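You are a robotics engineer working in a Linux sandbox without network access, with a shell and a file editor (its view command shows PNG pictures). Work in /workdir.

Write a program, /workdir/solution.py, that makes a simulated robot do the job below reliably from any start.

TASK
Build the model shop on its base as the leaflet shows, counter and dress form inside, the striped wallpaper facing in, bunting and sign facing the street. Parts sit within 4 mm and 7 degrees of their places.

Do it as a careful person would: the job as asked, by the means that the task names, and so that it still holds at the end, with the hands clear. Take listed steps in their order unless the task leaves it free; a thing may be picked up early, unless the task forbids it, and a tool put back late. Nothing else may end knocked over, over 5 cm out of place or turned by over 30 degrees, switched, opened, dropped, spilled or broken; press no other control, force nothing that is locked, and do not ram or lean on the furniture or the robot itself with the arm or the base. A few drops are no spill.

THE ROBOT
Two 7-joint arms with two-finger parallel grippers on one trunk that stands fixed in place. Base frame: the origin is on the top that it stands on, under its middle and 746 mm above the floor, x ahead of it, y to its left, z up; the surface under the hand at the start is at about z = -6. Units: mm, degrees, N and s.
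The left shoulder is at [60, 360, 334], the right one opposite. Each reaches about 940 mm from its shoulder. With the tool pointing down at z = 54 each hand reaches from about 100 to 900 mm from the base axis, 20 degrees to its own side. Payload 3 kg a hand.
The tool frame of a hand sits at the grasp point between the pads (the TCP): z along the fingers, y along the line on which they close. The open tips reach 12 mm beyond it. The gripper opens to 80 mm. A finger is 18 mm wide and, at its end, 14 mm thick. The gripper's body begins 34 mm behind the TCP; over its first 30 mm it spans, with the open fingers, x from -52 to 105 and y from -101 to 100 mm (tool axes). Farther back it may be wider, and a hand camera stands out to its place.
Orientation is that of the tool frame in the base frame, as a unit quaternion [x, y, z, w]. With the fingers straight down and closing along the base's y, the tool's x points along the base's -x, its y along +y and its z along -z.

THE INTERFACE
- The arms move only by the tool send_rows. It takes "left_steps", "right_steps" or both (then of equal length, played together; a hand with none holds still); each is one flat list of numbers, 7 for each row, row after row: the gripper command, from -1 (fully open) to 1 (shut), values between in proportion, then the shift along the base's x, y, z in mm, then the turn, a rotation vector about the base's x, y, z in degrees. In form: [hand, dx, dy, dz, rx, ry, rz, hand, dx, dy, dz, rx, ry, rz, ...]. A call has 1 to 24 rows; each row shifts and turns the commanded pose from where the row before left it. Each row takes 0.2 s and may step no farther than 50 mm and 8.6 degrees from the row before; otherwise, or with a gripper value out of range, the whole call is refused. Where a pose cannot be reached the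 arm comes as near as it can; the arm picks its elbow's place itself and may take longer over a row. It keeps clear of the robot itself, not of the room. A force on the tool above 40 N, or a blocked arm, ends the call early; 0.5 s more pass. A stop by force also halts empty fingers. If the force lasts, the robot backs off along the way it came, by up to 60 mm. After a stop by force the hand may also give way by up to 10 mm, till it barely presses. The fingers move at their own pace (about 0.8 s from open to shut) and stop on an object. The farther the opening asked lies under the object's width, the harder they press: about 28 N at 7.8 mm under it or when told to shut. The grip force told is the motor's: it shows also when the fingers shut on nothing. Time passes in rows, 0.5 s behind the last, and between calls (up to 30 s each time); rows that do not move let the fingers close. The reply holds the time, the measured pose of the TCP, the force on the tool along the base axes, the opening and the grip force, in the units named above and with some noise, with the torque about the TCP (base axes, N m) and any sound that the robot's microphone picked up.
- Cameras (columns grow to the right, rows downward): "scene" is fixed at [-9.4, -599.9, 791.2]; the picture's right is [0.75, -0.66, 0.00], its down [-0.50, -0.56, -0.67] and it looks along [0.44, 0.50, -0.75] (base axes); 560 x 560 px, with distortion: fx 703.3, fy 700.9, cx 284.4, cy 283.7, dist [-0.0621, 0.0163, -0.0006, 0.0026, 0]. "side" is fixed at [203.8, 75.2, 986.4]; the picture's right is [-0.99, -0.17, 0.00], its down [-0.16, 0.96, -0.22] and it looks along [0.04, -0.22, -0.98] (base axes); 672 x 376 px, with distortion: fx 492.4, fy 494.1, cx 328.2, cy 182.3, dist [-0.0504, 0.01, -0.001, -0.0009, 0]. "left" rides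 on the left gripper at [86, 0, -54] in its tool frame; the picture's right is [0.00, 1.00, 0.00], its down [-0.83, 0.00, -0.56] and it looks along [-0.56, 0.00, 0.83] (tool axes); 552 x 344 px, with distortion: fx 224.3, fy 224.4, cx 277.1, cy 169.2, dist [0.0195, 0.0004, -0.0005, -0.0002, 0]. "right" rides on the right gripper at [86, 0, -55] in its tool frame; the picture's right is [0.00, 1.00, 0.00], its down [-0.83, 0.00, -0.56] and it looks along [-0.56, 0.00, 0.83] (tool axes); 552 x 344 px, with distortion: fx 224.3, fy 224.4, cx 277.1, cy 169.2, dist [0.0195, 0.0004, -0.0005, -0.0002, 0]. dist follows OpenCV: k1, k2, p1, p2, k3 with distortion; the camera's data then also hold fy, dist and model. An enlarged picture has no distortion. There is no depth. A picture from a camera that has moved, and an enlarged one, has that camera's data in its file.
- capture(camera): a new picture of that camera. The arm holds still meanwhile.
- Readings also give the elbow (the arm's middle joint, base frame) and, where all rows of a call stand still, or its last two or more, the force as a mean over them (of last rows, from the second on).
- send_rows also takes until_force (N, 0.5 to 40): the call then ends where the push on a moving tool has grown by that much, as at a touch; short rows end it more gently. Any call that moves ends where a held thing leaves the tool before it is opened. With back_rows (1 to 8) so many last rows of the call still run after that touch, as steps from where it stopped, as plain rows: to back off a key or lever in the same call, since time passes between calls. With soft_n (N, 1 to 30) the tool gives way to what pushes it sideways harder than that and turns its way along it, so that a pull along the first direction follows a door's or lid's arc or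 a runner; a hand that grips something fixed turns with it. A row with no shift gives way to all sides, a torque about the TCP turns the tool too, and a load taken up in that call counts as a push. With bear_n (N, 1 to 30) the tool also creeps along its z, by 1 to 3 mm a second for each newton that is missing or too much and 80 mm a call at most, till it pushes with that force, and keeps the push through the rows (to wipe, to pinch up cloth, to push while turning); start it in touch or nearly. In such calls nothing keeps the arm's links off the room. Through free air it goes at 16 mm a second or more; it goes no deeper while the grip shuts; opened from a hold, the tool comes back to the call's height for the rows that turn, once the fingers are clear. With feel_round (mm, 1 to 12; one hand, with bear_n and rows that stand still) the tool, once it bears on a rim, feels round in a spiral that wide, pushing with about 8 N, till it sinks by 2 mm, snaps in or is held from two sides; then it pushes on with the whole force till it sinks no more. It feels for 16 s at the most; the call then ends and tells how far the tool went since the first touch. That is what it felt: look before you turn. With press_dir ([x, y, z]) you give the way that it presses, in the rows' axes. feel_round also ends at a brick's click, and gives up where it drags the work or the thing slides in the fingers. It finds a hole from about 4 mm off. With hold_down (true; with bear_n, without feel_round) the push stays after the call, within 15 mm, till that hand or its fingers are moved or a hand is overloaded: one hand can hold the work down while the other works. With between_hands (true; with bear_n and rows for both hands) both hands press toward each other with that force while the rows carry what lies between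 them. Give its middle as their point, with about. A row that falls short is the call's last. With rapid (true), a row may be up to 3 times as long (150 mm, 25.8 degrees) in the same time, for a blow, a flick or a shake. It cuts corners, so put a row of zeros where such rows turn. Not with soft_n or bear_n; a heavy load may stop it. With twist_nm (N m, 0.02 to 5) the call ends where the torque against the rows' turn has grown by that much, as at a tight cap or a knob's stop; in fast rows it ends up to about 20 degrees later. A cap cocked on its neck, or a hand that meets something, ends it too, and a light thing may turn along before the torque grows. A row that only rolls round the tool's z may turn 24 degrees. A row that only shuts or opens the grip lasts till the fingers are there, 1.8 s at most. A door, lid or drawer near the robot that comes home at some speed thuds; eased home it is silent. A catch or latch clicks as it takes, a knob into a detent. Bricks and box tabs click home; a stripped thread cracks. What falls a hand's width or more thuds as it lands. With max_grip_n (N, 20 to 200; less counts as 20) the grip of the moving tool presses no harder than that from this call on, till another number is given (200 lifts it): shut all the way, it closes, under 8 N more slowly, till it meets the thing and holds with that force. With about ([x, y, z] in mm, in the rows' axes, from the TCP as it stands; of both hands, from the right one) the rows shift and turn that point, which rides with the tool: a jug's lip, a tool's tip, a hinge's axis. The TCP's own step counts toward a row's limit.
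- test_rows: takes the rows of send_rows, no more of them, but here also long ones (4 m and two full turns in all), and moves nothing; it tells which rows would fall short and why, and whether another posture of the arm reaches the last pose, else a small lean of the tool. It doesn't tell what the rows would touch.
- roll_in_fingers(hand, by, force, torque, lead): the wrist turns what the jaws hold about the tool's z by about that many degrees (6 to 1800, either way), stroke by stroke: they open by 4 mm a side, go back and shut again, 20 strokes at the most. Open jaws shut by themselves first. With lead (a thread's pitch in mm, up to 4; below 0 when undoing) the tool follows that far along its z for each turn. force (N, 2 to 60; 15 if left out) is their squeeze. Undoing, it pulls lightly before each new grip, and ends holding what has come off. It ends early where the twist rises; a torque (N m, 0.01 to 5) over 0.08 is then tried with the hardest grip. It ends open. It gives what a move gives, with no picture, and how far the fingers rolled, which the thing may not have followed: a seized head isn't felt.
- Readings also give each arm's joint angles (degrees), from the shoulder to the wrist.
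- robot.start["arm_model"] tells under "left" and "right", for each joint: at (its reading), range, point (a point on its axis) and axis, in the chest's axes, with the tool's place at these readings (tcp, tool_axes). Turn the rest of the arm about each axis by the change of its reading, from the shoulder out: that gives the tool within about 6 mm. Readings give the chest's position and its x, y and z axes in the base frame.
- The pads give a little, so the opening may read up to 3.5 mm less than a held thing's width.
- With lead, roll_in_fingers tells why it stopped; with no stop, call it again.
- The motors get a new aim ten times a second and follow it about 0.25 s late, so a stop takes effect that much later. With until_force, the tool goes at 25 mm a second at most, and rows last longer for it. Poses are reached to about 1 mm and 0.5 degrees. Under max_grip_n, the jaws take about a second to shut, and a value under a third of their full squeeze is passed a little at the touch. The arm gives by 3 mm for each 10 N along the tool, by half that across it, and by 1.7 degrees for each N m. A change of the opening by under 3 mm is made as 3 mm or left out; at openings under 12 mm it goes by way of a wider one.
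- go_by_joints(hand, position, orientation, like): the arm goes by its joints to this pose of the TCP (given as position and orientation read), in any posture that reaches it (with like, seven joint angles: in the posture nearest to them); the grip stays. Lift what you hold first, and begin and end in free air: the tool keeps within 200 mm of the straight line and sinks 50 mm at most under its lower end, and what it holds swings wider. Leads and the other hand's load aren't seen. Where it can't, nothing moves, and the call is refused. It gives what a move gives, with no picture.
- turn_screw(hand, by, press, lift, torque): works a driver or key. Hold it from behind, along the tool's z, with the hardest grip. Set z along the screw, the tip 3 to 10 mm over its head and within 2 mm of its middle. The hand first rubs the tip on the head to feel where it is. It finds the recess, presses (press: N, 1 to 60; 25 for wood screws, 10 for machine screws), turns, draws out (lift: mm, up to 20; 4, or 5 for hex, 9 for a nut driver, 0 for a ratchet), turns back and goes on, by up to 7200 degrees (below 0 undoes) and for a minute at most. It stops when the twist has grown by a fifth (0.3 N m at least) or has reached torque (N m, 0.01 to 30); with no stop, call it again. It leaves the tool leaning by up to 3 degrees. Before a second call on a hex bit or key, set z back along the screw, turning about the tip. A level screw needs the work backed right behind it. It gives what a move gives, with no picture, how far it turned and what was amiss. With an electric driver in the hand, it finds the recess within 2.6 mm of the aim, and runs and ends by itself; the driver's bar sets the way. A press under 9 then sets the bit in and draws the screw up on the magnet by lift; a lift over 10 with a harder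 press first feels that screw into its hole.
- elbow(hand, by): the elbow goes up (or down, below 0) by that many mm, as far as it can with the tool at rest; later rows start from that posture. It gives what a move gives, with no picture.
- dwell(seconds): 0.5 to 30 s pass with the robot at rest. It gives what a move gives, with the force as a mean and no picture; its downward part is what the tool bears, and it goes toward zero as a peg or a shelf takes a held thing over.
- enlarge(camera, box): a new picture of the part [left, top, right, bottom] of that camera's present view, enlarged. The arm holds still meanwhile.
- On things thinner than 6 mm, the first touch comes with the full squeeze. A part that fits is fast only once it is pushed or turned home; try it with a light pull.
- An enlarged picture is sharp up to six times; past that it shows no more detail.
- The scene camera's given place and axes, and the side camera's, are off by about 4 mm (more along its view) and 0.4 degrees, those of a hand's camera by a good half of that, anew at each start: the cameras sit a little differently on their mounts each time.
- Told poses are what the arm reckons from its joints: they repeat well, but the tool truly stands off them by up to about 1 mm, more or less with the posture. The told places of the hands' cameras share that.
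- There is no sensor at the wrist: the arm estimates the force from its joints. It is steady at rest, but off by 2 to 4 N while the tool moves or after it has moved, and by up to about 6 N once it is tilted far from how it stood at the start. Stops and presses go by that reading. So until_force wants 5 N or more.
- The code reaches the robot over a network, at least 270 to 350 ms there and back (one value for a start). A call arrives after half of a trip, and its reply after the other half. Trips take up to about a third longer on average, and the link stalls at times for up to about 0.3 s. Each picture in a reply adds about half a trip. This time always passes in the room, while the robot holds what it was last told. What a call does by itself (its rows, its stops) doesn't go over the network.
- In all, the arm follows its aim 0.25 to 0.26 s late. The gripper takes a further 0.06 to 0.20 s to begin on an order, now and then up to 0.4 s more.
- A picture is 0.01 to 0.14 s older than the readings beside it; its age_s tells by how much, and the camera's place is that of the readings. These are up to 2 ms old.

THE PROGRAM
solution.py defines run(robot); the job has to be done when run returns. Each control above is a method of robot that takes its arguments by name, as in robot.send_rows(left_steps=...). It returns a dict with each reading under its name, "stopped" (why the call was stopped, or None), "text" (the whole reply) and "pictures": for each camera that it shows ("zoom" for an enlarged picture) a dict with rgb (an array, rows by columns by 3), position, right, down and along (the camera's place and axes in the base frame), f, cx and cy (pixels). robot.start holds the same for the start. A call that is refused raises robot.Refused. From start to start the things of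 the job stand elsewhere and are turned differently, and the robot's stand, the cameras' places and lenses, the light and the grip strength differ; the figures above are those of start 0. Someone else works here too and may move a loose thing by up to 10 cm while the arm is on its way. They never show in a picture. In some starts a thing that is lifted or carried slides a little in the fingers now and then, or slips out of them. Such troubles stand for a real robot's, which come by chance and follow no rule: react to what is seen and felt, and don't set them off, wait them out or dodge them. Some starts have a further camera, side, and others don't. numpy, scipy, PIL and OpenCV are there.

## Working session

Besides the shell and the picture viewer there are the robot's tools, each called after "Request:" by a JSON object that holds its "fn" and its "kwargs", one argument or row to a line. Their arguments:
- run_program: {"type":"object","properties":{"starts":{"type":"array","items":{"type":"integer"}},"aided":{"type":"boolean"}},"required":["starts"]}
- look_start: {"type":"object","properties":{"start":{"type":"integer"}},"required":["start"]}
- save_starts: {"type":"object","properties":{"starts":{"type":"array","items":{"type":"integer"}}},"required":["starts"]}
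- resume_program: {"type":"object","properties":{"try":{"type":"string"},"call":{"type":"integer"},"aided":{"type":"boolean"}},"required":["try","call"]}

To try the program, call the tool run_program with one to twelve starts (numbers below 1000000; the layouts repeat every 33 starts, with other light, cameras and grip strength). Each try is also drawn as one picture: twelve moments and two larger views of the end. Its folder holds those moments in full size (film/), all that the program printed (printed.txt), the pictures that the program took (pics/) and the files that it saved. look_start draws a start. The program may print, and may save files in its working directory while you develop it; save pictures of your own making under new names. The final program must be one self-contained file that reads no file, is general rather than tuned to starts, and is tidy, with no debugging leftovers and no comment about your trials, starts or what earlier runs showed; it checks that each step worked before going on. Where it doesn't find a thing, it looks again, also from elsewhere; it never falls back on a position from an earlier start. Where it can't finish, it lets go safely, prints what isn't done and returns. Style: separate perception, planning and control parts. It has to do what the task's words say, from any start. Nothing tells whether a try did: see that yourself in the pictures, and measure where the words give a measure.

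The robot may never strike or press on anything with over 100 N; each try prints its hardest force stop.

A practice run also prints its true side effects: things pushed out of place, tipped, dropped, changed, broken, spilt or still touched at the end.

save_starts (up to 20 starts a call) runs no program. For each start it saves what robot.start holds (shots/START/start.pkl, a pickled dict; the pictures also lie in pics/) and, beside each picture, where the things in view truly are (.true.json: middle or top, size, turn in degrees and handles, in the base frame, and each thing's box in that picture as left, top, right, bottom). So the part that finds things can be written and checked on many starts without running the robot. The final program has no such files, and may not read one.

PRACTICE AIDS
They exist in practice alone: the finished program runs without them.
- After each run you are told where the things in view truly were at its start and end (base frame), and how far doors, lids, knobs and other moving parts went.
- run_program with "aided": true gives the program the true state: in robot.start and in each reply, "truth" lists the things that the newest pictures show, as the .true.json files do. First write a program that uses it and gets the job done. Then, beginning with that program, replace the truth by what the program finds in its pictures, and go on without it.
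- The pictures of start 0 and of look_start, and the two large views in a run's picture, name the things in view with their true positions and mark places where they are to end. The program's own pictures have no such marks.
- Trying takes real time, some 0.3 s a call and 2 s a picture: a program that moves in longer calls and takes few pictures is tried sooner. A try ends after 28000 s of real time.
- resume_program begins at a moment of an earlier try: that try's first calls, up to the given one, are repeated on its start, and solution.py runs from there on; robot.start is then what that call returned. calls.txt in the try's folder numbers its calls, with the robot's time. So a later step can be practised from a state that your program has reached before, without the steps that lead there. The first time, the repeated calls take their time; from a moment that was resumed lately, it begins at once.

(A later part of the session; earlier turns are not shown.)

```bash
cd /workdir && cat dev/src/60_rig.py dev/src/65_motion.py dev/src/75_hands.py
```

```text
# =============================================================================
# Control
# =============================================================================

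class Trouble(Exception):
    """A step did not go as planned."""


class OutOfReach(Trouble):
    """The robot would not go where a plan wanted it."""


class Lost(Trouble):
    """A thing is not where it was believed to be."""

    def __init__(self, thing):
        super().__init__(f"the {thing.name} is not where it was")
        self.thing = thing


class Dropped(Lost):
    """A part has slipped out of the fingers."""


class Blocked(Trouble):
    """A held part did not go home."""

    def __init__(self, part):
        super().__init__(f"the {part.name} does not go home")
        self.part = part


class Rig:
    """The robot's controls, in poses and postures. aim is the pose that each hand was last told."""

    def __init__(self, robot):
        self.robot, self.reply = robot, robot.start
        self.aim = {hand: self.pose(hand) for hand in OTHER}
        self.opening = {hand: 80.0 for hand in OTHER}
        self.mount = {hand: np.zeros(6) for hand in OTHER}
        self.lens = {hand: Picture(robot.start["pictures"][hand], self.mount[hand]) for hand in OTHER}
        self.camera_in_tool = {hand: inverse(self.aim[hand]) @ self.lens[hand].told for hand in OTHER}

    @property
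    def stop(self):
        return self.reply.get("stopped") or ""

    def pose(self, hand):
        T = pose(*self.reply[hand + "_position"])
        T[:3, :3] = Rotation.from_quat(self.reply[hand + "_orientation"]).as_matrix()
        return T

    def joints(self, hand):
        return np.array(self.reply[hand + "_joint angles"])

    def width(self, hand):
        return self.reply[hand + "_width"]

    def force(self, hand):
        return np.array(self.reply[hand + "_contact_force"])

    def body(self, hand):
        """Blocks that cover this arm with its hand, and the fixed parts of the robot."""
        links = BALL_LINK <= 6
        balls = np.c_[arm_balls(hand, self.joints(hand))[links], BALL_RADIUS[links]]
        cubes = Boxes.spanning(*[np.add.outer(ball[:3], (-ball[3], ball[3])) for ball in balls])
        return cubes + hand_boxes(self.width(hand)).moved(self.pose(hand)) + COLUMNS

    def steps(self, hand, rows):
        return {hand + "_steps": [float(value) for row in rows for value in (1 - self.opening[hand] / 40, *row)]}

    def change_to(self, hand, T):
        return np.r_[(T - self.aim[hand])[:3, 3], turn_between(self.aim[hand], T)]

    def move(self, hand, T, step=30.0, touch=None, bear=None):
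        """Go straight to T in rows of this length; with touch, stop at that force. Tells whether it was stopped."""
        options = {name: force for name, force in (("until_force", touch), ("bear_n", bear)) if force}
        start, change = self.aim[hand], self.change_to(hand, T)
        count = int(max(norm(change[:3]) / step, norm(change[3:]) / min(8, step / 2))) + 1
        for done in range(0, count, 24):
            rows = self.steps(hand, [change / count] * min(24, count - done))
            self.reply = self.robot.send_rows(**rows, **options)
            if self.stop:
                now = self.pose(hand)
                gone = change * (np.r_[(now - start)[:3, 3], turn_between(start, now)] @ change) / (change @ change + 1e-9)
                on_line = pose(*(start[:3, 3] + gone[:3]), *gone[3:]) @ shifted(start, -start[:3, 3])
                self.aim[hand] = on_line if "row's line" in self.stop else now
                return True
        self.aim[hand] = T if norm((T - self.pose(hand))[:3, 3]) < 6 else self.pose(hand)
        return False

    def follow(self, hand, poses, touch):
        """Go through the places of these poses, a row to each, and stop at that force. Tells whether it was stopped."""
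        start = self.aim[hand]
        places = np.array([start, *poses])[:, :3, 3]
        rows = np.pad(np.diff(places, axis=0), ((0, 0), (0, 3)))
        self.reply = self.robot.send_rows(**self.steps(hand, rows), until_force=touch)
        self.aim[hand] = shifted(start, (self.pose(hand)[:3, 3] if self.stop else places[-1]) - places[0])
        return bool(self.stop)

    def require_reach(self, hand, T):
        rows = self.steps(hand, [self.change_to(hand, T) / 6] * 6)
        text = self.robot.test_rows(**rows)["text"]
        if "fall short" in text:
            note("UNREACHED", text)  #DBG
            raise OutOfReach(f"the {hand} hand does not reach {T[:3, 3].round()}")

    def set_opening(self, hand, opening):
        self.opening[hand] = float(np.clip(opening, 0, 80))
        self.reply = self.robot.send_rows(**self.steps(hand, np.zeros((3, 6))))
        return self.width(hand)

    def go(self, hand, joints):
        """One move by the joints; tells whether the robot took it on."""
        T = tool_pose(hand, joints)
        try:
            self.reply = self.robot.go_by_joints(
                hand=hand, position=T[:3, 3].tolist(), like=joints.tolist(),
                orientation=Rotation.from_matrix(T[:3, :3]).as_quat().tolist())
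        except self.robot.Refused:
            return False
        self.aim[hand] = self.pose(hand) if self.stop else T
        return True

    def enlarge(self, hand, box):
        reply = self.robot.enlarge(camera=hand, box=[int(round(edge)) for edge in box])
        picture = Picture(reply["pictures"]["zoom"], self.mount[hand])
        picture.tool = picture.told @ inverse(self.camera_in_tool[hand])
        picture.robot = finger_outline(self.width(hand)).moved(picture.tool) + self.body(OTHER[hand])
        return picture

    def look(self, hand, points=None, least=1.0, most=5.0):
        """A picture of the hand's camera round the points, enlarged by a factor between least and most."""
        lens = self.lens[hand]
        low, high = np.zeros(2), lens.size
        if points is not None:
            pixels = lens.pixels(apply(inverse(self.pose(hand) @ self.camera_in_tool[hand]), points))
            low, high = np.clip([pixels.min(0) - 5, pixels.max(0) + 5], 0, lens.size)
        half = lens.size / 2 * np.clip(((high - low) / lens.size).max(), 1 / most, 1 / least)
        middles = itertools.product(*([(a + b) / 2] if b - a < 2.2 * h else np.linspace(a + h, b - h, int((b - a) / h / 1.92) + 1)
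                                      for a, b, h in zip(low, high, half)))
        tiles = [self.enlarge(hand, (*(middle - half), *(middle + half)))
                 for middle in np.clip(list(middles), half, lens.size - half)]
        return stitched(tiles) if len(tiles) > 1 else tiles[0]

EMPTY_WIDTH = 1.2


class Mover:
    """Moves the arms through the free space of the world."""

    def __init__(self, rig, world):
        self.rig, self.world = rig, world

    def space(self, hand):
        world, part = self.world, self.world.held(hand)
        return Space(hand, world.clutter([part]) + world.floor(), self.rig.joints(OTHER[hand]),
                     hand_boxes(self.rig.width(hand)), part and part.box().moved(part.hold.pose))

    def check_load(self, hand):
        """Keep track of what the hand holds, and notice when it has left the fingers."""
        part = self.world.held(hand)
        if part:
            part.pose = self.rig.pose(hand) @ part.hold.pose
            if "left the tool" in self.rig.stop:
                self.rig.set_opening(hand, 0)
            if self.rig.width(hand) < EMPTY_WIDTH:
                part.hold, part.pose = None, pose(*part.middle[:2], self.world.table)
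                raise Dropped(part)

    def go(self, hand, goal):
        """Take the arm to a posture along a free route."""
        for attempt in range(4):
            start = self.rig.joints(hand)
            if np.abs(start - goal).max() < 1:
                return
            route = self.space(hand).route(start, goal, attempt)
            if route is None:
                continue
            hops = []
            for a, b in zip([start] + route, route):
                count = int(travel(a, b) * (attempt + 1) / 110) + 1
                hops += list(np.linspace(a, b, count + 1)[1:])
            if all(self.hop(hand, posture) for posture in hops):
                return
        raise OutOfReach(f"there is no free way for the {hand} arm")

    def hop(self, hand, posture):
        """A short move by the joints, taken back if the arm meets something; tells whether the robot took it on."""
        before = self.rig.joints(hand)
        if not self.rig.go(hand, posture):
            return False
        self.check_load(hand)
        if self.rig.stop:
            self.rig.go(hand, before)
            raise OutOfReach(f"the {hand} arm has met something")
        return True

    def park(self, hand, rest=None):
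        """Take an arm out of the other one's way."""
        rest = RESTS[hand][0] if rest is None else rest
        if np.abs(self.rig.joints(hand) - rest).max() > 15:
            try:
                self.go(hand, rest)
            except OutOfReach:
                self.go(OTHER[hand], RESTS[OTHER[hand]][0])
                self.go(hand, rest)

    def rise(self, hand, z):
        now = self.rig.aim[hand]
        if now[2, 3] < z:
            self.rig.move(hand, shifted(now, (z - now[2, 3]) * UP))



TOUCH = 6.0
PUSH = 12.0
SEATED = 2.5
# (x, y, height over a hole's rim) along a way down that circles, since the arm finds its aim to half a millimetre only.
SPIRAL = np.array([(1.5 * np.cos(0.9 * k), 1.5 * np.sin(0.9 * k), 1 - 0.17 * k) for k in range(21)]
                  + [(0, 0, -3), (0, 0, -4)])
AIMS = np.array([(0, 0), (0, 0), (0, 0), (1, 0), (-0.7, 0.7), (-0.7, -0.7)])


def require_grip(part, grip):
    slip = part.hold.pose @ grip
    if norm(slip[:3, 3]) > 6 or norm(turn_between(np.eye(4), slip)) > 6:
        raise Trouble(f"the {part.name} has slid in the fingers")


class Insertion:
    """Brings a held part from above its goal down into it."""

    def __init__(self, hands, part, plan):
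        self.rig, self.mover, self.eyes = hands.rig, hands.mover, hands.eyes
        self.part, self.plan, self.hand, self.goal = part, plan, plan.place.hand, plan.goal
        self.board = self.goal.support and hands.world.board_under(self.goal.support)
        clutter, _ = hands.planner.surroundings(part)
        self.blind = not part.shape.flat and blindness(self.tool_at(0), self.goal.pose(), clutter)

    def tool_at(self, height, beside=(0, 0)):
        """The tool's pose that puts the part this high over its goal."""
        return self.goal.pose() @ pose(*beside, height, rz=self.plan.turn) @ inverse(self.part.hold.pose)

    def height(self):
        self.mover.check_load(self.hand)
        return (self.part.pose - self.goal.pose())[2, 3]

    def look(self, reaches, from_side):
        """See how the part sits in the fingers, and where its goal is."""
        self.mover.check_load(self.hand)
        picture = self.rig.look(self.hand, self.part.corners(12))
        sure = self.eyes.check_hold(self.part, picture, reaches)
        if self.board:
            self.eyes.sight(self.hand, self.board, reaches, [picture])
        if from_side or not (sure or self.part.shape.flat):
            self.eyes.inspect(self.part, self.board)
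        require_grip(self.part, self.plan.grip)

    def line_up(self):
        """Bring the part straight over its goal; gives the tool's pose there."""
        self.look(WIDE, from_side=not self.board)
        self.rig.require_reach(self.hand, self.tool_at(0))
        self.rig.move(self.hand, self.tool_at(self.height(), (0, self.goal.sidestep)))
        return self.tool_at(self.height())

    def lower(self):
        """Bring the part down, and try it on its hole until it is home."""
        rig, hand, goal = self.rig, self.hand, self.goal
        for gap, step in ((25, 5), (5, 2.5)):
            if rig.move(hand, self.tool_at(goal.entry + gap, (0, goal.sidestep)), step, 8):
                note("blocked at", self.height())  #DBG
                raise Blocked(self.part)
        for count, beside in enumerate(AIMS if self.board else AIMS[:1]):
            if count:
                puzzling = abs(self.height() - goal.entry) > SEATED
                rig.move(hand, shifted(rig.aim[hand], (goal.entry + 3) * UP), 2.5)
                self.look(WIDE, from_side=puzzling or count % 2 == 0)
            else:
                self.look(NARROW, from_side=self.board and self.blind)
            self.push(beside, circling=count > 0 and self.part.shape is not FORM)
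            note("pushed", count, TOUCH, self.height(), (inverse(goal.pose(0)) @ self.part.pose)[:2, 3])  #DBG
            if abs(self.height()) < SEATED * (1 if self.board else 2):
                return
        raise Blocked(self.part)

    def push(self, beside, circling):
        rig, hand, entry = self.rig, self.hand, self.goal.entry
        rig.move(hand, self.tool_at(entry + 3, beside), 2, 8)
        if not (circling and rig.follow(hand, [self.tool_at(entry + at[2], beside + at[:2]) for at in SPIRAL], 10)):
            rig.move(hand, self.tool_at(-4, beside), 1, TOUCH)
        if 1 < self.height() < entry - SEATED:
            rig.move(hand, shifted(rig.aim[hand], -(self.height() + 5) * UP), 1.2, PUSH)


class Hands:
    """Takes parts up, puts them down and slides things over the table."""

    def __init__(self, rig, world, planner, mover, eyes):
        self.rig, self.world, self.planner, self.mover, self.eyes = rig, world, planner, mover, eyes
        self.way_out, self.access = {}, None

    def arrive(self, access):
        self.access = access
        self.mover.park(OTHER[access.hand], access.rest)
        self.mover.go(access.hand, access.above)
        self.way_out[access.hand] = self.rig.aim[access.hand]

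    def withdraw(self):
        """Take a hand that is at the work back, the way it came."""
        while self.way_out:
            hand, above = self.way_out.popitem()
            start = self.rig.aim[hand]
            way = (above - start)[:3, 3]
            self.rig.move(hand, shifted(start, unit(way) * min(norm(way), 15)), step=4)
            self.rig.move(hand, shifted(start, way), step=20)
            self.mover.check_load(hand)

    def let_go(self, hand, width):
        self.rig.set_opening(hand, width + RELEASE_SPARE)
        if part := self.world.held(hand):
            part.hold = None

    def approach(self, part, plan):
        """Bring the fingers down to a part, looking at it on the way."""
        rig, hand = self.rig, plan.pick.hand
        rig.set_opening(hand, plan.width + plan.spare)
        self.arrive(plan.pick)
        rig.require_reach(hand, part.pose @ plan.grip)
        pictures = [self.eyes.sight(hand, part, WIDE)]
        for height in (40, 0):
            if rig.move(hand, shifted(part.pose @ plan.grip, unit(plan.pick.lift) * height), 20, None if height else 8):
                raise Lost(part)
            if part.carrier:
                pictures.append(rig.look(hand, part.corners(6)))
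            pictures.append(self.eyes.sight(hand, part, WIDE[1:], pictures[-1:]))
        rig.move(hand, part.pose @ plan.grip, step=2)

    def touch_down(self, hand):
        self.rig.move(hand, shifted(self.rig.aim[hand], -10 * UP), 1, TOUCH)

    def shut(self, part, plan):
        """Close the fingers on a part; gives how it is then held."""
        hand = plan.pick.hand
        width = self.rig.set_opening(hand, 0)
        note("shut", width, plan.width, self.rig.force(hand))  #DBG
        if not max(0 if part.shape.round else 0.6 * plan.width - 2, EMPTY_WIDTH) < width < plan.width + 2:
            self.let_go(hand, max(width, plan.width))
            raise Lost(part)
        return Hold(hand, inverse(self.rig.pose(hand)) @ part.pose, plan.width, part.pose)

    def pick(self, part, plan):
        self.approach(part, plan)
        if part.shape.flat and abs(part.pose[2, 1]) > 0.99:
            self.touch_down(plan.pick.hand)
        part.hold, part.carrier = self.shut(part, plan), None
        note("lift")  #DBG
        self.withdraw()

    def hand_over(self, part, plan):
        """Let the other hand take a held part."""
        rig, giver, taker, before = self.rig, part.hold.hand, plan.pick.hand, copy.copy(part.hold)
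        rig.set_opening(taker, plan.width + PICK_SPARE)
        self.mover.park(taker)
        self.mover.rise(giver, 240)
        self.mover.go(giver, plan.pick.rest)
        self.eyes.inspect(part, swings=sorted(range(-90, 91, 15), key=abs) if part.shape.flat else (0, -15, 15, -30, 30))
        require_grip(part, inverse(before.pose))
        self.arrive(plan.pick)
        rig.require_reach(taker, part.pose @ plan.grip)
        for back in (70, 30, 0):
            if rig.move(taker, part.pose @ plan.grip @ pose(z=-back), 5, 8):
                raise Trouble(f"the {taker} hand meets the {part.name} too early")
            self.mover.check_load(giver)
            self.eyes.refit_hold(part, rig.pose(giver), [rig.look(taker, part.corners(12))], (1, 1, 1, 1, 3, 1), WIDE)
        rig.move(taker, part.pose @ plan.grip, 2, 8)
        part.hold = replace(self.shut(part, plan), taken=np.eye(4))
        self.let_go(giver, before.width)
        self.way_out = {giver: rig.aim[giver] @ pose(z=-STANDOFF)}
        self.withdraw()

    def put(self, part, plan):
        """Lower a held part onto its goal, and let it go once it is home."""
        hand, goal, insertion = plan.place.hand, plan.goal, Insertion(self, part, plan)
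        self.arrive(plan.place)
        self.way_out[hand] = insertion.line_up()
        insertion.lower()
        if isinstance(insertion.board, Part):
            self.centre(hand, insertion.board)
        self.let_go(hand, plan.width)
        part.pose, part.carrier = goal.pose(0 if part.shape.round else plan.turn), goal.support and goal.support.name
        self.withdraw()
        self.eyes.sight(hand, part, WIDE)
        self.eyes.confirm(part, [self.rig.look(hand, part.corners(8))])

    def lay_down(self, part, access):
        hand, width = access.hand, part.hold.width
        self.arrive(access)
        self.rig.require_reach(hand, access.target)
        if not self.rig.move(hand, shifted(access.target, 10 * UP), 5, 8):
            self.rig.move(hand, shifted(access.target, -4 * UP), 1.5, TOUCH)
        self.mover.check_load(hand)
        self.let_go(hand, width)
        self.withdraw()

    def centre(self, hand, roof):
        """Draw the roof back over its seat by the part in hand, since the walls sway in their slots."""
        self.eyes.sight(hand, roof, WIDE)
        seat = self.world.seated_pose(roof)
        home = slid(roof.pose, *(seat - roof.pose)[:2, 3], turn_between(roof.pose, seat)[2])
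        note("centre", (home - roof.pose)[:2, 3], turn_between(roof.pose, home)[2])  #DBG
        self.rig.move(hand, home @ inverse(roof.pose) @ self.rig.aim[hand], 1, TOUCH)
        self.world.move(roof, home)

    def slide(self, slide, plan):
        """Draw a thing along its way, by a handle or else with the finger tips pressed on its top."""
        rig, hand, thing, handle = self.rig, plan.pick.hand, slide.thing, slide.handle
        self.approach(handle or thing, plan)
        if handle:
            self.shut(handle, plan)
        else:
            self.touch_down(hand)
        start = rig.aim[hand]
        lift = (self.way_out[hand] - start)[2, 3] * UP
        for T in slide.way[1:]:
            if rig.move(hand, T @ inverse(slide.way[0]) @ start, 5, touch=handle and 20, bear=None if handle else 7):
                break
        self.world.move(thing, shifted(rig.aim[hand], (start - rig.aim[hand])[2, 3] * UP) @ inverse(start) @ thing.pose)
        self.let_go(hand, plan.width)
        self.way_out[hand] = shifted(rig.aim[hand], lift)
        self.withdraw()
```

```bash
cd /workdir && cat dev/src/70_eyes.py dev/src/80_job.py dev/src/36_table.py
```

```text
WIDE = (5, 3, 2, 1.2, 0.7, 0.5)
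NARROW = WIDE[2:]
TABLE = np.array([(20, -660), (620, 320)])
# (hand, x, y, heading) of the looks straight down that together cover the table.
STATIONS = [("left", 300, 70, 0), ("left", 330, -170, 0), ("right", 380, -330, 0), ("right", 270, -590, -20)]
# (heading, lean, distance) of views.
CALIBRATION_VIEWS = [(-135, -30, 170), (-90, 0, 290), (-20, -30, 300), (20, 5, 190), (90, -30, 170), (135, 0, 220)]
WIDE_VIEWS = [(-100, -12, 330), (0, -25, 330), (100, -12, 330)]
CLOSE_VIEWS = [(-115, 0, 240), (0, 0, 240), (115, 0, 240)]
SURE = 0.85


def least_merit(thing):
    """The merit from which a sighting is believed; a panel's plain outline is more easily mistaken."""
    return 0.82 if thing.shape.flat else 0.72


class Eyes:
    """Takes pictures with the hands' cameras and keeps the world up to date."""

    def __init__(self, rig, world, planner, mover):
        self.rig, self.world, self.planner, self.mover = rig, world, planner, mover
        self.calibrated, self.vain_searches = set(), 0
        self.station_shifts = itertools.cycle([(0, 0, 0), (60, 40, -70), (-40, -40, 60)])

    def aim(self, hand, points, *wishes, hiders=Boxes.spanning()):
        """Point a hand's camera at the points; tells whether it could."""
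        rig = self.rig
        posture = self.planner.view(hand, np.atleast_2d(points), wishes, hiders + rig.body(OTHER[hand]),
                                    rig.joints(OTHER[hand]), rig.joints(hand))
        if posture is None:
            return False
        try:
            self.mover.go(hand, posture)
        except OutOfReach:
            return False
        return True

    def overview(self, zoom=2.85):
        """Pictures of the whole table, each time from other places."""
        pictures, shift = [], next(self.station_shifts)
        for hand, *station in STATIONS:
            x, y, heading = np.add(station, shift)
            if not self.world.held(hand):
                self.mover.park(OTHER[hand])
                if self.aim(hand, (x, y, 0), (heading, -CAMERA_TILT, 430)):
                    pictures.append(self.rig.look(hand, least=zoom))
        return pictures

    def look_round(self, points, views, least=1.0, hiders=Boxes.spanning()):
        """Pictures of the points from several sides, from others after a search in vain; by the nearer free hand."""
        pictures = {}
        for hand in sorted(OTHER, reverse=bool(points[:, 1].mean() < -120)):
            if len(pictures) < len(views) and not self.world.held(hand):
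                self.mover.park(OTHER[hand])
                for view in views:
                    wish = np.add(view, (wrap(45 * self.vain_searches, 115), 0, 0))
                    if view not in pictures and self.aim(hand, points, wish, hiders=hiders):
                        pictures[view] = self.rig.look(hand, points, least)
        return list(pictures.values())

    def survey(self):
        """Find the kit, calibrate the cameras on its base, and map what else is on the table."""
        world, pictures = self.world, self.overview()
        if len(self.calibrated) < 2:
            self.calibrated.clear()
            self.find_base(pictures)
        for hand in sorted(set(OTHER) - self.calibrated, reverse=True):
            self.calibrate(hand)
        finder, world.suspects = Finder(world, pictures), Boxes.spanning()
        for thing in sorted(world.things.values(), key=lambda thing: -norm(thing.shape.half)):
            if thing.pose is None:
                sightings = finder.upright(thing, TABLE)
                best, second, *_ = [*map(first, sightings), 0, 0]
                note("sighted", thing.name, best, second, truth_miss(replace(thing, pose=sightings[0][1]), pictures[0]) if sightings else "")  #DBG
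                if best > max(least_merit(thing), second + 0.2):
                    world.move(thing, sightings[0][1])
                else:
                    self.accept(thing, self.examine(thing, sightings))
        map_table(world, pictures)
        HOOK("survey", self, pictures)  #DBG

    def find_base(self, pictures):
        """Find the base and its rough size, in single pictures since the cameras do not yet agree."""
        world, found = self.world, []
        for scale, picture in itertools.product((0.95, 1.0, 1.05), pictures[1:3]):
            world.set_scale(scale)
            found += [(merit, T, scale) for merit, T in Finder(world, [picture]).upright(world.base, TABLE)]
        if not found:
            raise Trouble("the base is not to be seen")
        _, world.base.pose, scale = max(found, key=first)
        world.set_scale(scale)
        for _, T in Finder(world, pictures).upright(world.rack, TABLE)[:1]:
            note("suspected", truth_miss(replace(world.rack, pose=T), pictures[0]))  #DBG
            world.suspect(world.rack, T)

    def calibrate(self, hand):
        world, base = self.world, self.world.base
        self.mover.park(OTHER[hand])
        pictures = [self.rig.look(hand, base.corners()) for view in CALIBRATION_VIEWS
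                    if self.aim(hand, base.corners(), view)]
        HOOK("cal", self, pictures)  #DBG
        sigmas = [1, 1, 0.5, 0.1, 0.1, 0.5, 0.003] if self.calibrated else [4, 4, 6, 0.1, 0.1, 2, 0.03]
        fits = [fit_mount(base, pictures, sigmas, rise) for rise in ([0] if self.calibrated else range(-12, 13, 4))]
        note("  shares", [round(float(f[0].share), 2) for f in fits], [round(float(f[1].pose[2, 3]), 1) for f in fits])  #DBG
        fit, twin, mount = max(fits, key=lambda found: found[0].share)
        if fit.share < 0.85:
            raise Trouble(f"the {hand} camera does not show the base clearly")
        base.pose, self.rig.mount[hand][:] = twin.pose, mount
        note("calibrated", hand, len(pictures), twin.scale, self.rig.mount[hand], truth_miss(twin, pictures[0]))  #DBG
        world.set_scale(twin.scale)
        world.table = base.at(z=-BASE_HEIGHT)[2, 3]
        self.calibrated.add(hand)

    def search(self, thing):
        """Find a thing anew: round where it was, or else all over the table."""
        world, found = self.world, []
        if thing.pose is not None:
            area = thing.middle[:2] + np.array([[-140], [140]])
            points = np.array([(x, y, world.table + 20) for x, y in itertools.product(*area.T)])
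            sightings = Finder(world, self.look_round(points, WIDE_VIEWS, least=3.8)).anyhow(thing, area, 270000)
            found = self.examine(thing, [(0, thing.pose)] * thing.placed + sightings)
        if max(map(first, found), default=0) < least_merit(thing):
            found += self.examine(thing, Finder(world, self.overview(3.8)).anyhow(thing, TABLE, 810000))
        self.accept(thing, found)

    def examine(self, thing, sightings):
        """New sightings, from close looks at the places of the best ones, up to the first that is sure."""
        visited, found = [], []
        for _, T in sightings[:3]:
            self.world.suspect(thing, T)
        for _, T in sightings:
            twin = replace(thing, pose=T)
            if len(visited) == 4 or max(map(first, found), default=0) >= SURE:
                break
            if all(norm(twin.middle - place) > 15 for place in visited):
                visited.append(twin.middle)
                found += self.close_look(thing, twin)
        self.world.suspects = Boxes.spanning()
        return found

    def close_look(self, thing, guess):
        """The best sighting near a guess, if there is any."""
        world = self.world
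        hiders = blocks(part for part in world.parts if part is not thing and part.carrier and not thing.shape.holes)
        finder = Finder(world, self.look_round(guess.corners(15), CLOSE_VIEWS, hiders=hiders))
        area = guess.middle[:2] + np.array([[-15], [15]])
        found = finder.anyhow(thing, area, 60000, [guess.pose])[:1]
        for merit, T in found: note("examined", thing.name, merit, replace(thing, pose=T).tilt, truth_miss(replace(thing, pose=T), finder.pictures[0]))  #DBG
        return found

    def accept(self, thing, sightings):
        """Take the best sighting for true; also a less clear one after searches in vain, or where it was seated."""
        sightings = [(merit + 0.25 * (thing.placed and norm((T - thing.pose)[:3, 3]) < 3), T) for merit, T in sightings]
        merit, T = max(sightings, key=first, default=(0, None))
        if merit < least_merit(thing) - 0.06 * min(self.vain_searches, 3):
            self.vain_searches += 1
            raise Lost(thing)
        if isinstance(thing, Part):
            self.world.lodge(thing, settled(thing.shape, self.facing(thing, T) if thing.printed else T))
        else:
            self.world.move(thing, T)
        self.vain_searches = 0

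    def facing(self, part, T):
        """The pose of a panel, turned round if its print is seen to be on the other side."""
        twin, blockers = replace(part, pose=T), self.world.blockers(part)
        views = [(yaw_of(T @ pose(rz=side)), 15 - 30 * abs(T[2, 1]), 220) for side in (90, -90)]
        pictures = self.look_round(twin.corners(3), views, hiders=blockers)
        faces = [face for picture in pictures if (face := print_contrast(twin, picture, blockers))]
        for face in faces: note("  face", part.name, *face)  #DBG
        if not faces:
            self.vain_searches += 1
            raise Lost(part)
        vote = sum(side * np.clip(np.log(contrast / PRINT_CONTRAST), -1, 2) for side, contrast in faces)
        return T @ pose(rz=180) if vote * part.printed < 0 else T

    def locate(self, thing, pictures, reaches):
        """Correct the place and turn of a resting thing by the pictures, and take along what stands in it."""
        world, twin = self.world, copy.copy(thing)
        fit = fit_standing(twin, pictures, world.blockers(thing), reaches)
        shot(twin, pictures[-1], world.blockers(thing), fit)  #DBG
        if fit.worst_share < 0.4:
            raise Lost(thing)
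        world.move(thing, slid(thing.pose, *fit.values[[0, 1, 5]]))

    def sight(self, hand, thing, reaches, earlier=()):
        """Correct the pose of a thing in a hand's view, by way of the board that it stands in."""
        board = self.world.board_under(thing)
        picture = self.rig.look(hand, board.corners(6))
        self.locate(board, [*earlier, picture], reaches)
        return picture

    def confirm(self, part, pictures):
        """Check that a part is where it is believed to be, as far as the pictures show it."""
        shares = []
        for picture in pictures:
            twin = copy.copy(part)
            fit = fit_pose(twin, [picture], (0.5, 0.5, 0.8, 2, 2, 1), self.world.blockers(part), WIDE[1:], part.pose)
            if sum(map(len, fit.met)) > 25:
                shot(twin, picture, self.world.blockers(part), fit)  #DBG
                shares.append(fit.worst_share * (norm(twin.middle - part.middle) < 4))
        note("confirm", part.name, max(shares, default=-1.0))  #DBG
        if max(shares, default=1) < 0.42:
            raise Lost(part)

    def review(self):
        """Look at the shop from all sides, and check each part that was seated."""
        world = self.world
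        pictures = self.look_round(np.r_[world.base.corners(), world.base.corners() + 110 * UP], CLOSE_VIEWS)
        for picture in pictures:
            self.align(picture, world.base)
        for part in world.parts:
            if part.placed:
                self.confirm(part, pictures)

    def align(self, picture, board, *more):
        """Take the arm's own error out of a picture, by the board in it and in more pictures from the same place."""
        twin = copy.copy(board)
        fit = fit_standing(twin, [picture, *more], self.world.blockers(board), WIDE)
        note("  aligned", fit.values, fit.share)  #DBG
        if fit.share > 0.55:
            picture.told = board.pose @ inverse(twin.pose) @ picture.told

    def refit_hold(self, part, tool, pictures, sigmas, reaches, **guesses):
        """Correct how a part sits in the fingers, if the pictures show it well enough. Tells whether they did."""
        part.pose, blockers = tool @ part.hold.pose, self.world.blockers(part)
        fit = fit_held(part, tool, pictures, sigmas, blockers, reaches, **guesses)
        for picture in pictures: shot(part, picture, blockers, fit)  #DBG
        if len(pictures) > 1: note("inspected", fit.share, (part.pose - tool @ part.hold.pose)[:3, 3], turn_between(tool @ part.hold.pose, part.pose))  #DBG
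        if sure := fit.share > 0.42:
            part.hold.pose = inverse(tool) @ part.pose
        part.pose = tool @ part.hold.pose
        return sure

    def check_hold(self, part, picture, reaches):
        """See in its own hand's picture how a part sits. A panel shows its edge alone, and nothing along its face."""
        side_on = not part.shape.flat and not blindness(picture.tool, part.pose, self.world.clutter([part]))
        sigmas = (1.2, 0.4, 0.7, 0.3, 3, 0.5) if side_on else (1.2, 0.4, 0, 0.3, 0.5, 0.5)
        if part.shape.flat:
            sigmas = (0, 0.4, 0, 0.3, 0, 0.5)
        sags = range(0, 13, 3) if side_on else [0]
        return self.refit_hold(part, picture.tool, [picture], sigmas, reaches, sags=sags)

    def inspect(self, part, board=None, swings=(0, -10, 10, -25, 25)):
        """Have the other hand's camera see from two sides how a held part hangs, and stands to a board."""
        rig, hand = self.rig, part.hold.hand
        self.mover.check_load(hand)
        watcher, pictures = OTHER[hand], [rig.look(hand, part.corners(12))]
        back, across = rig.joints(watcher), yaw_of(rig.pose(hand) @ pose(rz=90))
        for side in (-45, 45):
            wishes = [(across + side, 30, 260), (across + side + 180, 30, 260)]
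            if part.tilt > 30:
                wishes += [(side / 2, 15, 260), (2 * side, 15, 260)]
            if self.aim(watcher, part.vertices(), *wishes, hiders=self.world.blockers(part)):
                pictures.append(rig.look(watcher, part.corners(max(swings)), most=6))
                if board:
                    self.align(pictures[-1], board, rig.look(watcher, board.corners(6)))
        if len(pictures) < 3: note("NOVIEW", len(pictures))  #DBG
        self.mover.check_load(hand)
        if len(pictures) > 1:
            self.refit_hold(part, pictures[0].tool, pictures, (3, 0.4, 3, 0.3, 6, 0.5), WIDE,
                            sags=(0, -6, 6, 12, 18), swings=swings)
        self.mover.go(watcher, back)

# =============================================================================
# The job
# =============================================================================

ATTEMPTS = 10
AWKWARD = 9.0


class Builder:
    def __init__(self, robot):
        self.rig, self.world = Rig(robot), World()
        self.planner = Planner(self.world)
        self.mover = Mover(self.rig, self.world)
        self.eyes = Eyes(self.rig, self.world, self.planner, self.mover)
        self.hands = Hands(self.rig, self.world, self.planner, self.mover, self.eyes)

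    def build(self):
        """Take the leaflet's steps in their order."""
        for hand in OTHER:
            self.mover.rise(hand, 380)
        self.insist(self.eyes.survey)
        for part in self.world.parts:
            if part.shape is ROOF:
                self.insist(self.check, part)
            self.insist(self.fit, part)
            if part.shape is COUNTER:
                with suppress(Trouble):
                    self.insist(self.make_room)
                self.insist(self.empty_hands)
        self.insist(self.check)

    def finish(self):
        """Set down what a hand still holds, and take the hands clear."""
        with suppress(Trouble):
            self.insist(self.empty_hands)
        for hand in OTHER:
            with suppress(Trouble):
                self.mover.park(hand)

    def insist(self, step, *arguments):
        """Take a step again and again, each time after seeing what stood in its way."""
        trouble = None
        for _ in range(ATTEMPTS):
            try:
                self.hands.withdraw()
                if isinstance(trouble, Lost) and not getattr(trouble.thing, "hold", None):
                    self.eyes.search(trouble.thing)
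                if isinstance(trouble, Blocked):
                    trouble.part.hold.setbacks += 1
                    self.eyes.inspect(trouble.part)
                step(*arguments)
                return
            except Trouble as caught:
                note("TROUBLE", caught)  #DBG
                trouble, access, self.hands.access = caught.with_traceback(None), self.hands.access, None
                if access and not isinstance(trouble, Dropped):
                    self.planner.mishaps.append((access.hand, access.target))
        raise trouble

    def choose(self, plans, part):
        if not plans:
            raise Trouble(f"no hand has a way to move the {part.name}")
        return plans[0]

    def carry(self, part, plans):
        plan = self.choose(plans, part)
        note("====", part.name, plan.place.hand, plan.cost, "lean", np.degrees(np.arcsin(-plan.grip[2, 0])), "to", plan.goal.support and plan.goal.support.name)  #DBG
        if not part.hold:
            self.hands.pick(part, plan)
        HOOK("carry", self, part, plan)  #DBG
        self.hands.put(part, plan)

    def slide(self, slide):
        thing = slide.thing
        swept = Boxes(slide.way @ thing.box().poses, np.repeat(thing.box().halves, len(slide.way), 0))
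        for part in slide.blockers:
            self.carry(part, self.planner.set_aside(part, swept))
        slide.blockers = []
        note("==== slide", thing.name, (slide.way[-1] - slide.way[0])[:2, 3], turn_between(slide.way[0], slide.way[-1])[2])  #DBG
        self.hands.slide(slide, self.choose(self.planner.pulls(slide), thing))
        self.eyes.search(thing)

    def stopovers(self, part):
        """Ways to set a part down where it can be taken anew."""
        return self.planner.plans(part, self.world.berth(part)) if part.berth else self.planner.set_aside(part)

    def fit(self, part):
        """Seat a part: by way of a better place, or of the other hand, where it has to be taken differently."""
        bettered = False
        for _ in range(8):
            if part.placed:
                return
            plans = self.planner.plans(part, self.world.seat(part))
            awkward = not plans or plans[0].cost > AWKWARD or part.hold and part.hold.setbacks > 1
            if awkward and not (bettered or part.carrier) and (ways := self.stopovers(part)):
                self.carry(part, ways)
                bettered = True
            elif plans:
                self.carry(part, plans)
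            elif part.hold:
                self.regrip(part)
            elif part.tilt < 3 and (slide := self.planner.base_slide()):
                self.slide(slide)
            else:
                self.rescue(part)
        raise Trouble(f"the {part.name} does not get to its seat")

    def regrip(self, part):
        """Get a part out of a grip in which it cannot be stood up."""
        plans = self.planner.handovers(part)
        if plans and plans[0].cost < 2 * AWKWARD:
            note("==== handover", part.name, plans[0].pick.hand, plans[0].cost)  #DBG
            self.hands.hand_over(part, plans[0])
        else:
            note("==== rescue-lay", part.name)  #DBG
            self.hands.lay_down(part, self.choose(self.planner.lay_downs(part), part))
            self.eyes.search(part)

    def rescue(self, part):
        """Take up a part that cannot be taken as it should be, or else draw it free."""
        if (part.tilt > 3 or part.shape is not ROOF) and (plans := self.planner.rescues(part)):
            note("==== rescue", part.name, plans[0].pick.hand, plans[0].cost, plans[0].width, plans[0].grip[:3, 3].round())  #DBG
            self.hands.pick(part, plans[0])
        elif part.loose and (slide := self.planner.freeing_slide(part)):
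            self.slide(slide)
        else:
            note("NOWAY")  #DBG
            raise Lost(part)

    def check(self, next_part=None):
        """See that the parts before the next one are still seated, and seat again any that were found not to be."""
        for part in itertools.takewhile(lambda part: part is not next_part, self.world.parts):
            self.fit(part)
        self.eyes.review()

    def empty_hands(self):
        for part in filter(None, map(self.world.held, OTHER)):
            if ways := self.stopovers(part):
                self.carry(part, ways)
            else:
                self.hands.lay_down(part, self.choose(self.planner.lay_downs(part), part))

    def make_room(self):
        """Slide the base to where all seats are in reach, and clear away parts that the shop would hem in."""
        self.empty_hands()
        if slide := self.planner.base_slide():
            self.slide(slide)
        for part in self.planner.hemmed_in():
            if ways := self.planner.set_aside(part):
                self.carry(part, ways)


def run(robot):
    robot = Spy(robot)  #DBG
    builder = Builder(robot)
    try:
        builder.build()
    except Trouble as trouble:
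        HOOK("stuck", builder.eyes, [])  #DBG
        missing = ", ".join(part.name for part in builder.world.parts if not part.placed)
        print(f"Not done, since {trouble}. Not seated: {missing or 'none that is known of'}.")
    report(builder, robot)  #DBG
    builder.finish()

# =============================================================================
# Perception: the table
# =============================================================================

STRAY_HEIGHT = 18.0


def covered_cells(evidence, level):
    """Which of the CELLS show something else than the bare wooden top, in all pictures that show them.

    Edges alone may be the wood's grain, and count only where they join a patch of another colour.
    """
    central = norm(CELLS[..., :2] - WORK_MIDDLE) < 220
    seen = wooden = bare = False
    for view in evidence:
        picture = view.picture
        pixels = picture.project(CELLS + level * UP)
        edges = picture.sample(view.field(2.0), pixels)
        shown = picture.inside(pixels) & (edges[..., 2] > 0.99)
        shade = np.log(picture.sample(picture.smooth_light(), pixels) + 0.01)
        tint = shade - shade.mean(-1, keepdims=True)
        wood = np.median(tint[shown & central], 0)
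        depth = tint @ wood / (wood @ wood)
        alike = shown & (depth > 0.55) & (depth < 1.7) & (unit(tint) @ unit(wood) > 0.94)
        seen, wooden, bare = seen | shown, wooden | alike, bare | alike & (norm(edges[..., :2]) < 0.2)
    covered = ndimage.grey_closing(ndimage.grey_opening(np.uint8(seen & ~bare), 2), 3)
    covered = ndimage.binary_propagation(ndimage.grey_opening(np.uint8(seen & ~wooden), 2), mask=covered)
    covered = covered[tuple(ndimage.distance_transform_edt(~seen, return_distances=False, return_indices=True))]
    pieces = ndimage.label(1 - ndimage.grey_closing(np.uint8(covered), 3))[0]
    return pieces != np.bincount(pieces[pieces > 0]).argmax()


def stray_blocks(covered, level):
    """Blocks for the things that stand by themselves on the bare top."""
    islands = [CELLS[island] for island in ndimage.find_objects(ndimage.label(covered)[0])]
    return Boxes.spanning(*[(*cells[[0, -1], 0, 0], *cells[0, [0, -1], 1], level, level + STRAY_HEIGHT)
                            for cells in islands if 2 < min(cells.shape[:2]) and max(cells.shape[:2]) < 20])


def leaflet_bands(covered):
    """(x of the foot, from y, to y) of what stands along the far side of the table."""
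    xs, ys = CELLS[:, 0, 0], CELLS[0, :, 1]
    feet = np.where(covered, 0, xs[:, None]).max(0).clip(NEAREST_LEAFLET, 640)
    feet = (ndimage.median_filter(feet, 11).reshape(-1, 6).min(1) + 10) // 10 * 10
    runs = [(x, [y for _, y in run]) for x, run in itertools.groupby(zip(feet.repeat(6), ys), first)]
    return [(x, run[0], run[-1] + CELL) for x, run in runs]



def map_table(world, pictures):
    """Note what stands on the table beside the kit."""
    known = world.others() + ROBOT_FEET
    known = Boxes(known.poses, known.halves + 3)
    covered = covered_cells([Evidence(picture, world.table, known) for picture in pictures], world.table)
    world.backdrop, world.strays = backdrop(leaflet_bands(covered)), stray_blocks(covered, world.table)
    world.room = ndimage.distance_transform_edt(~covered) * CELL
```

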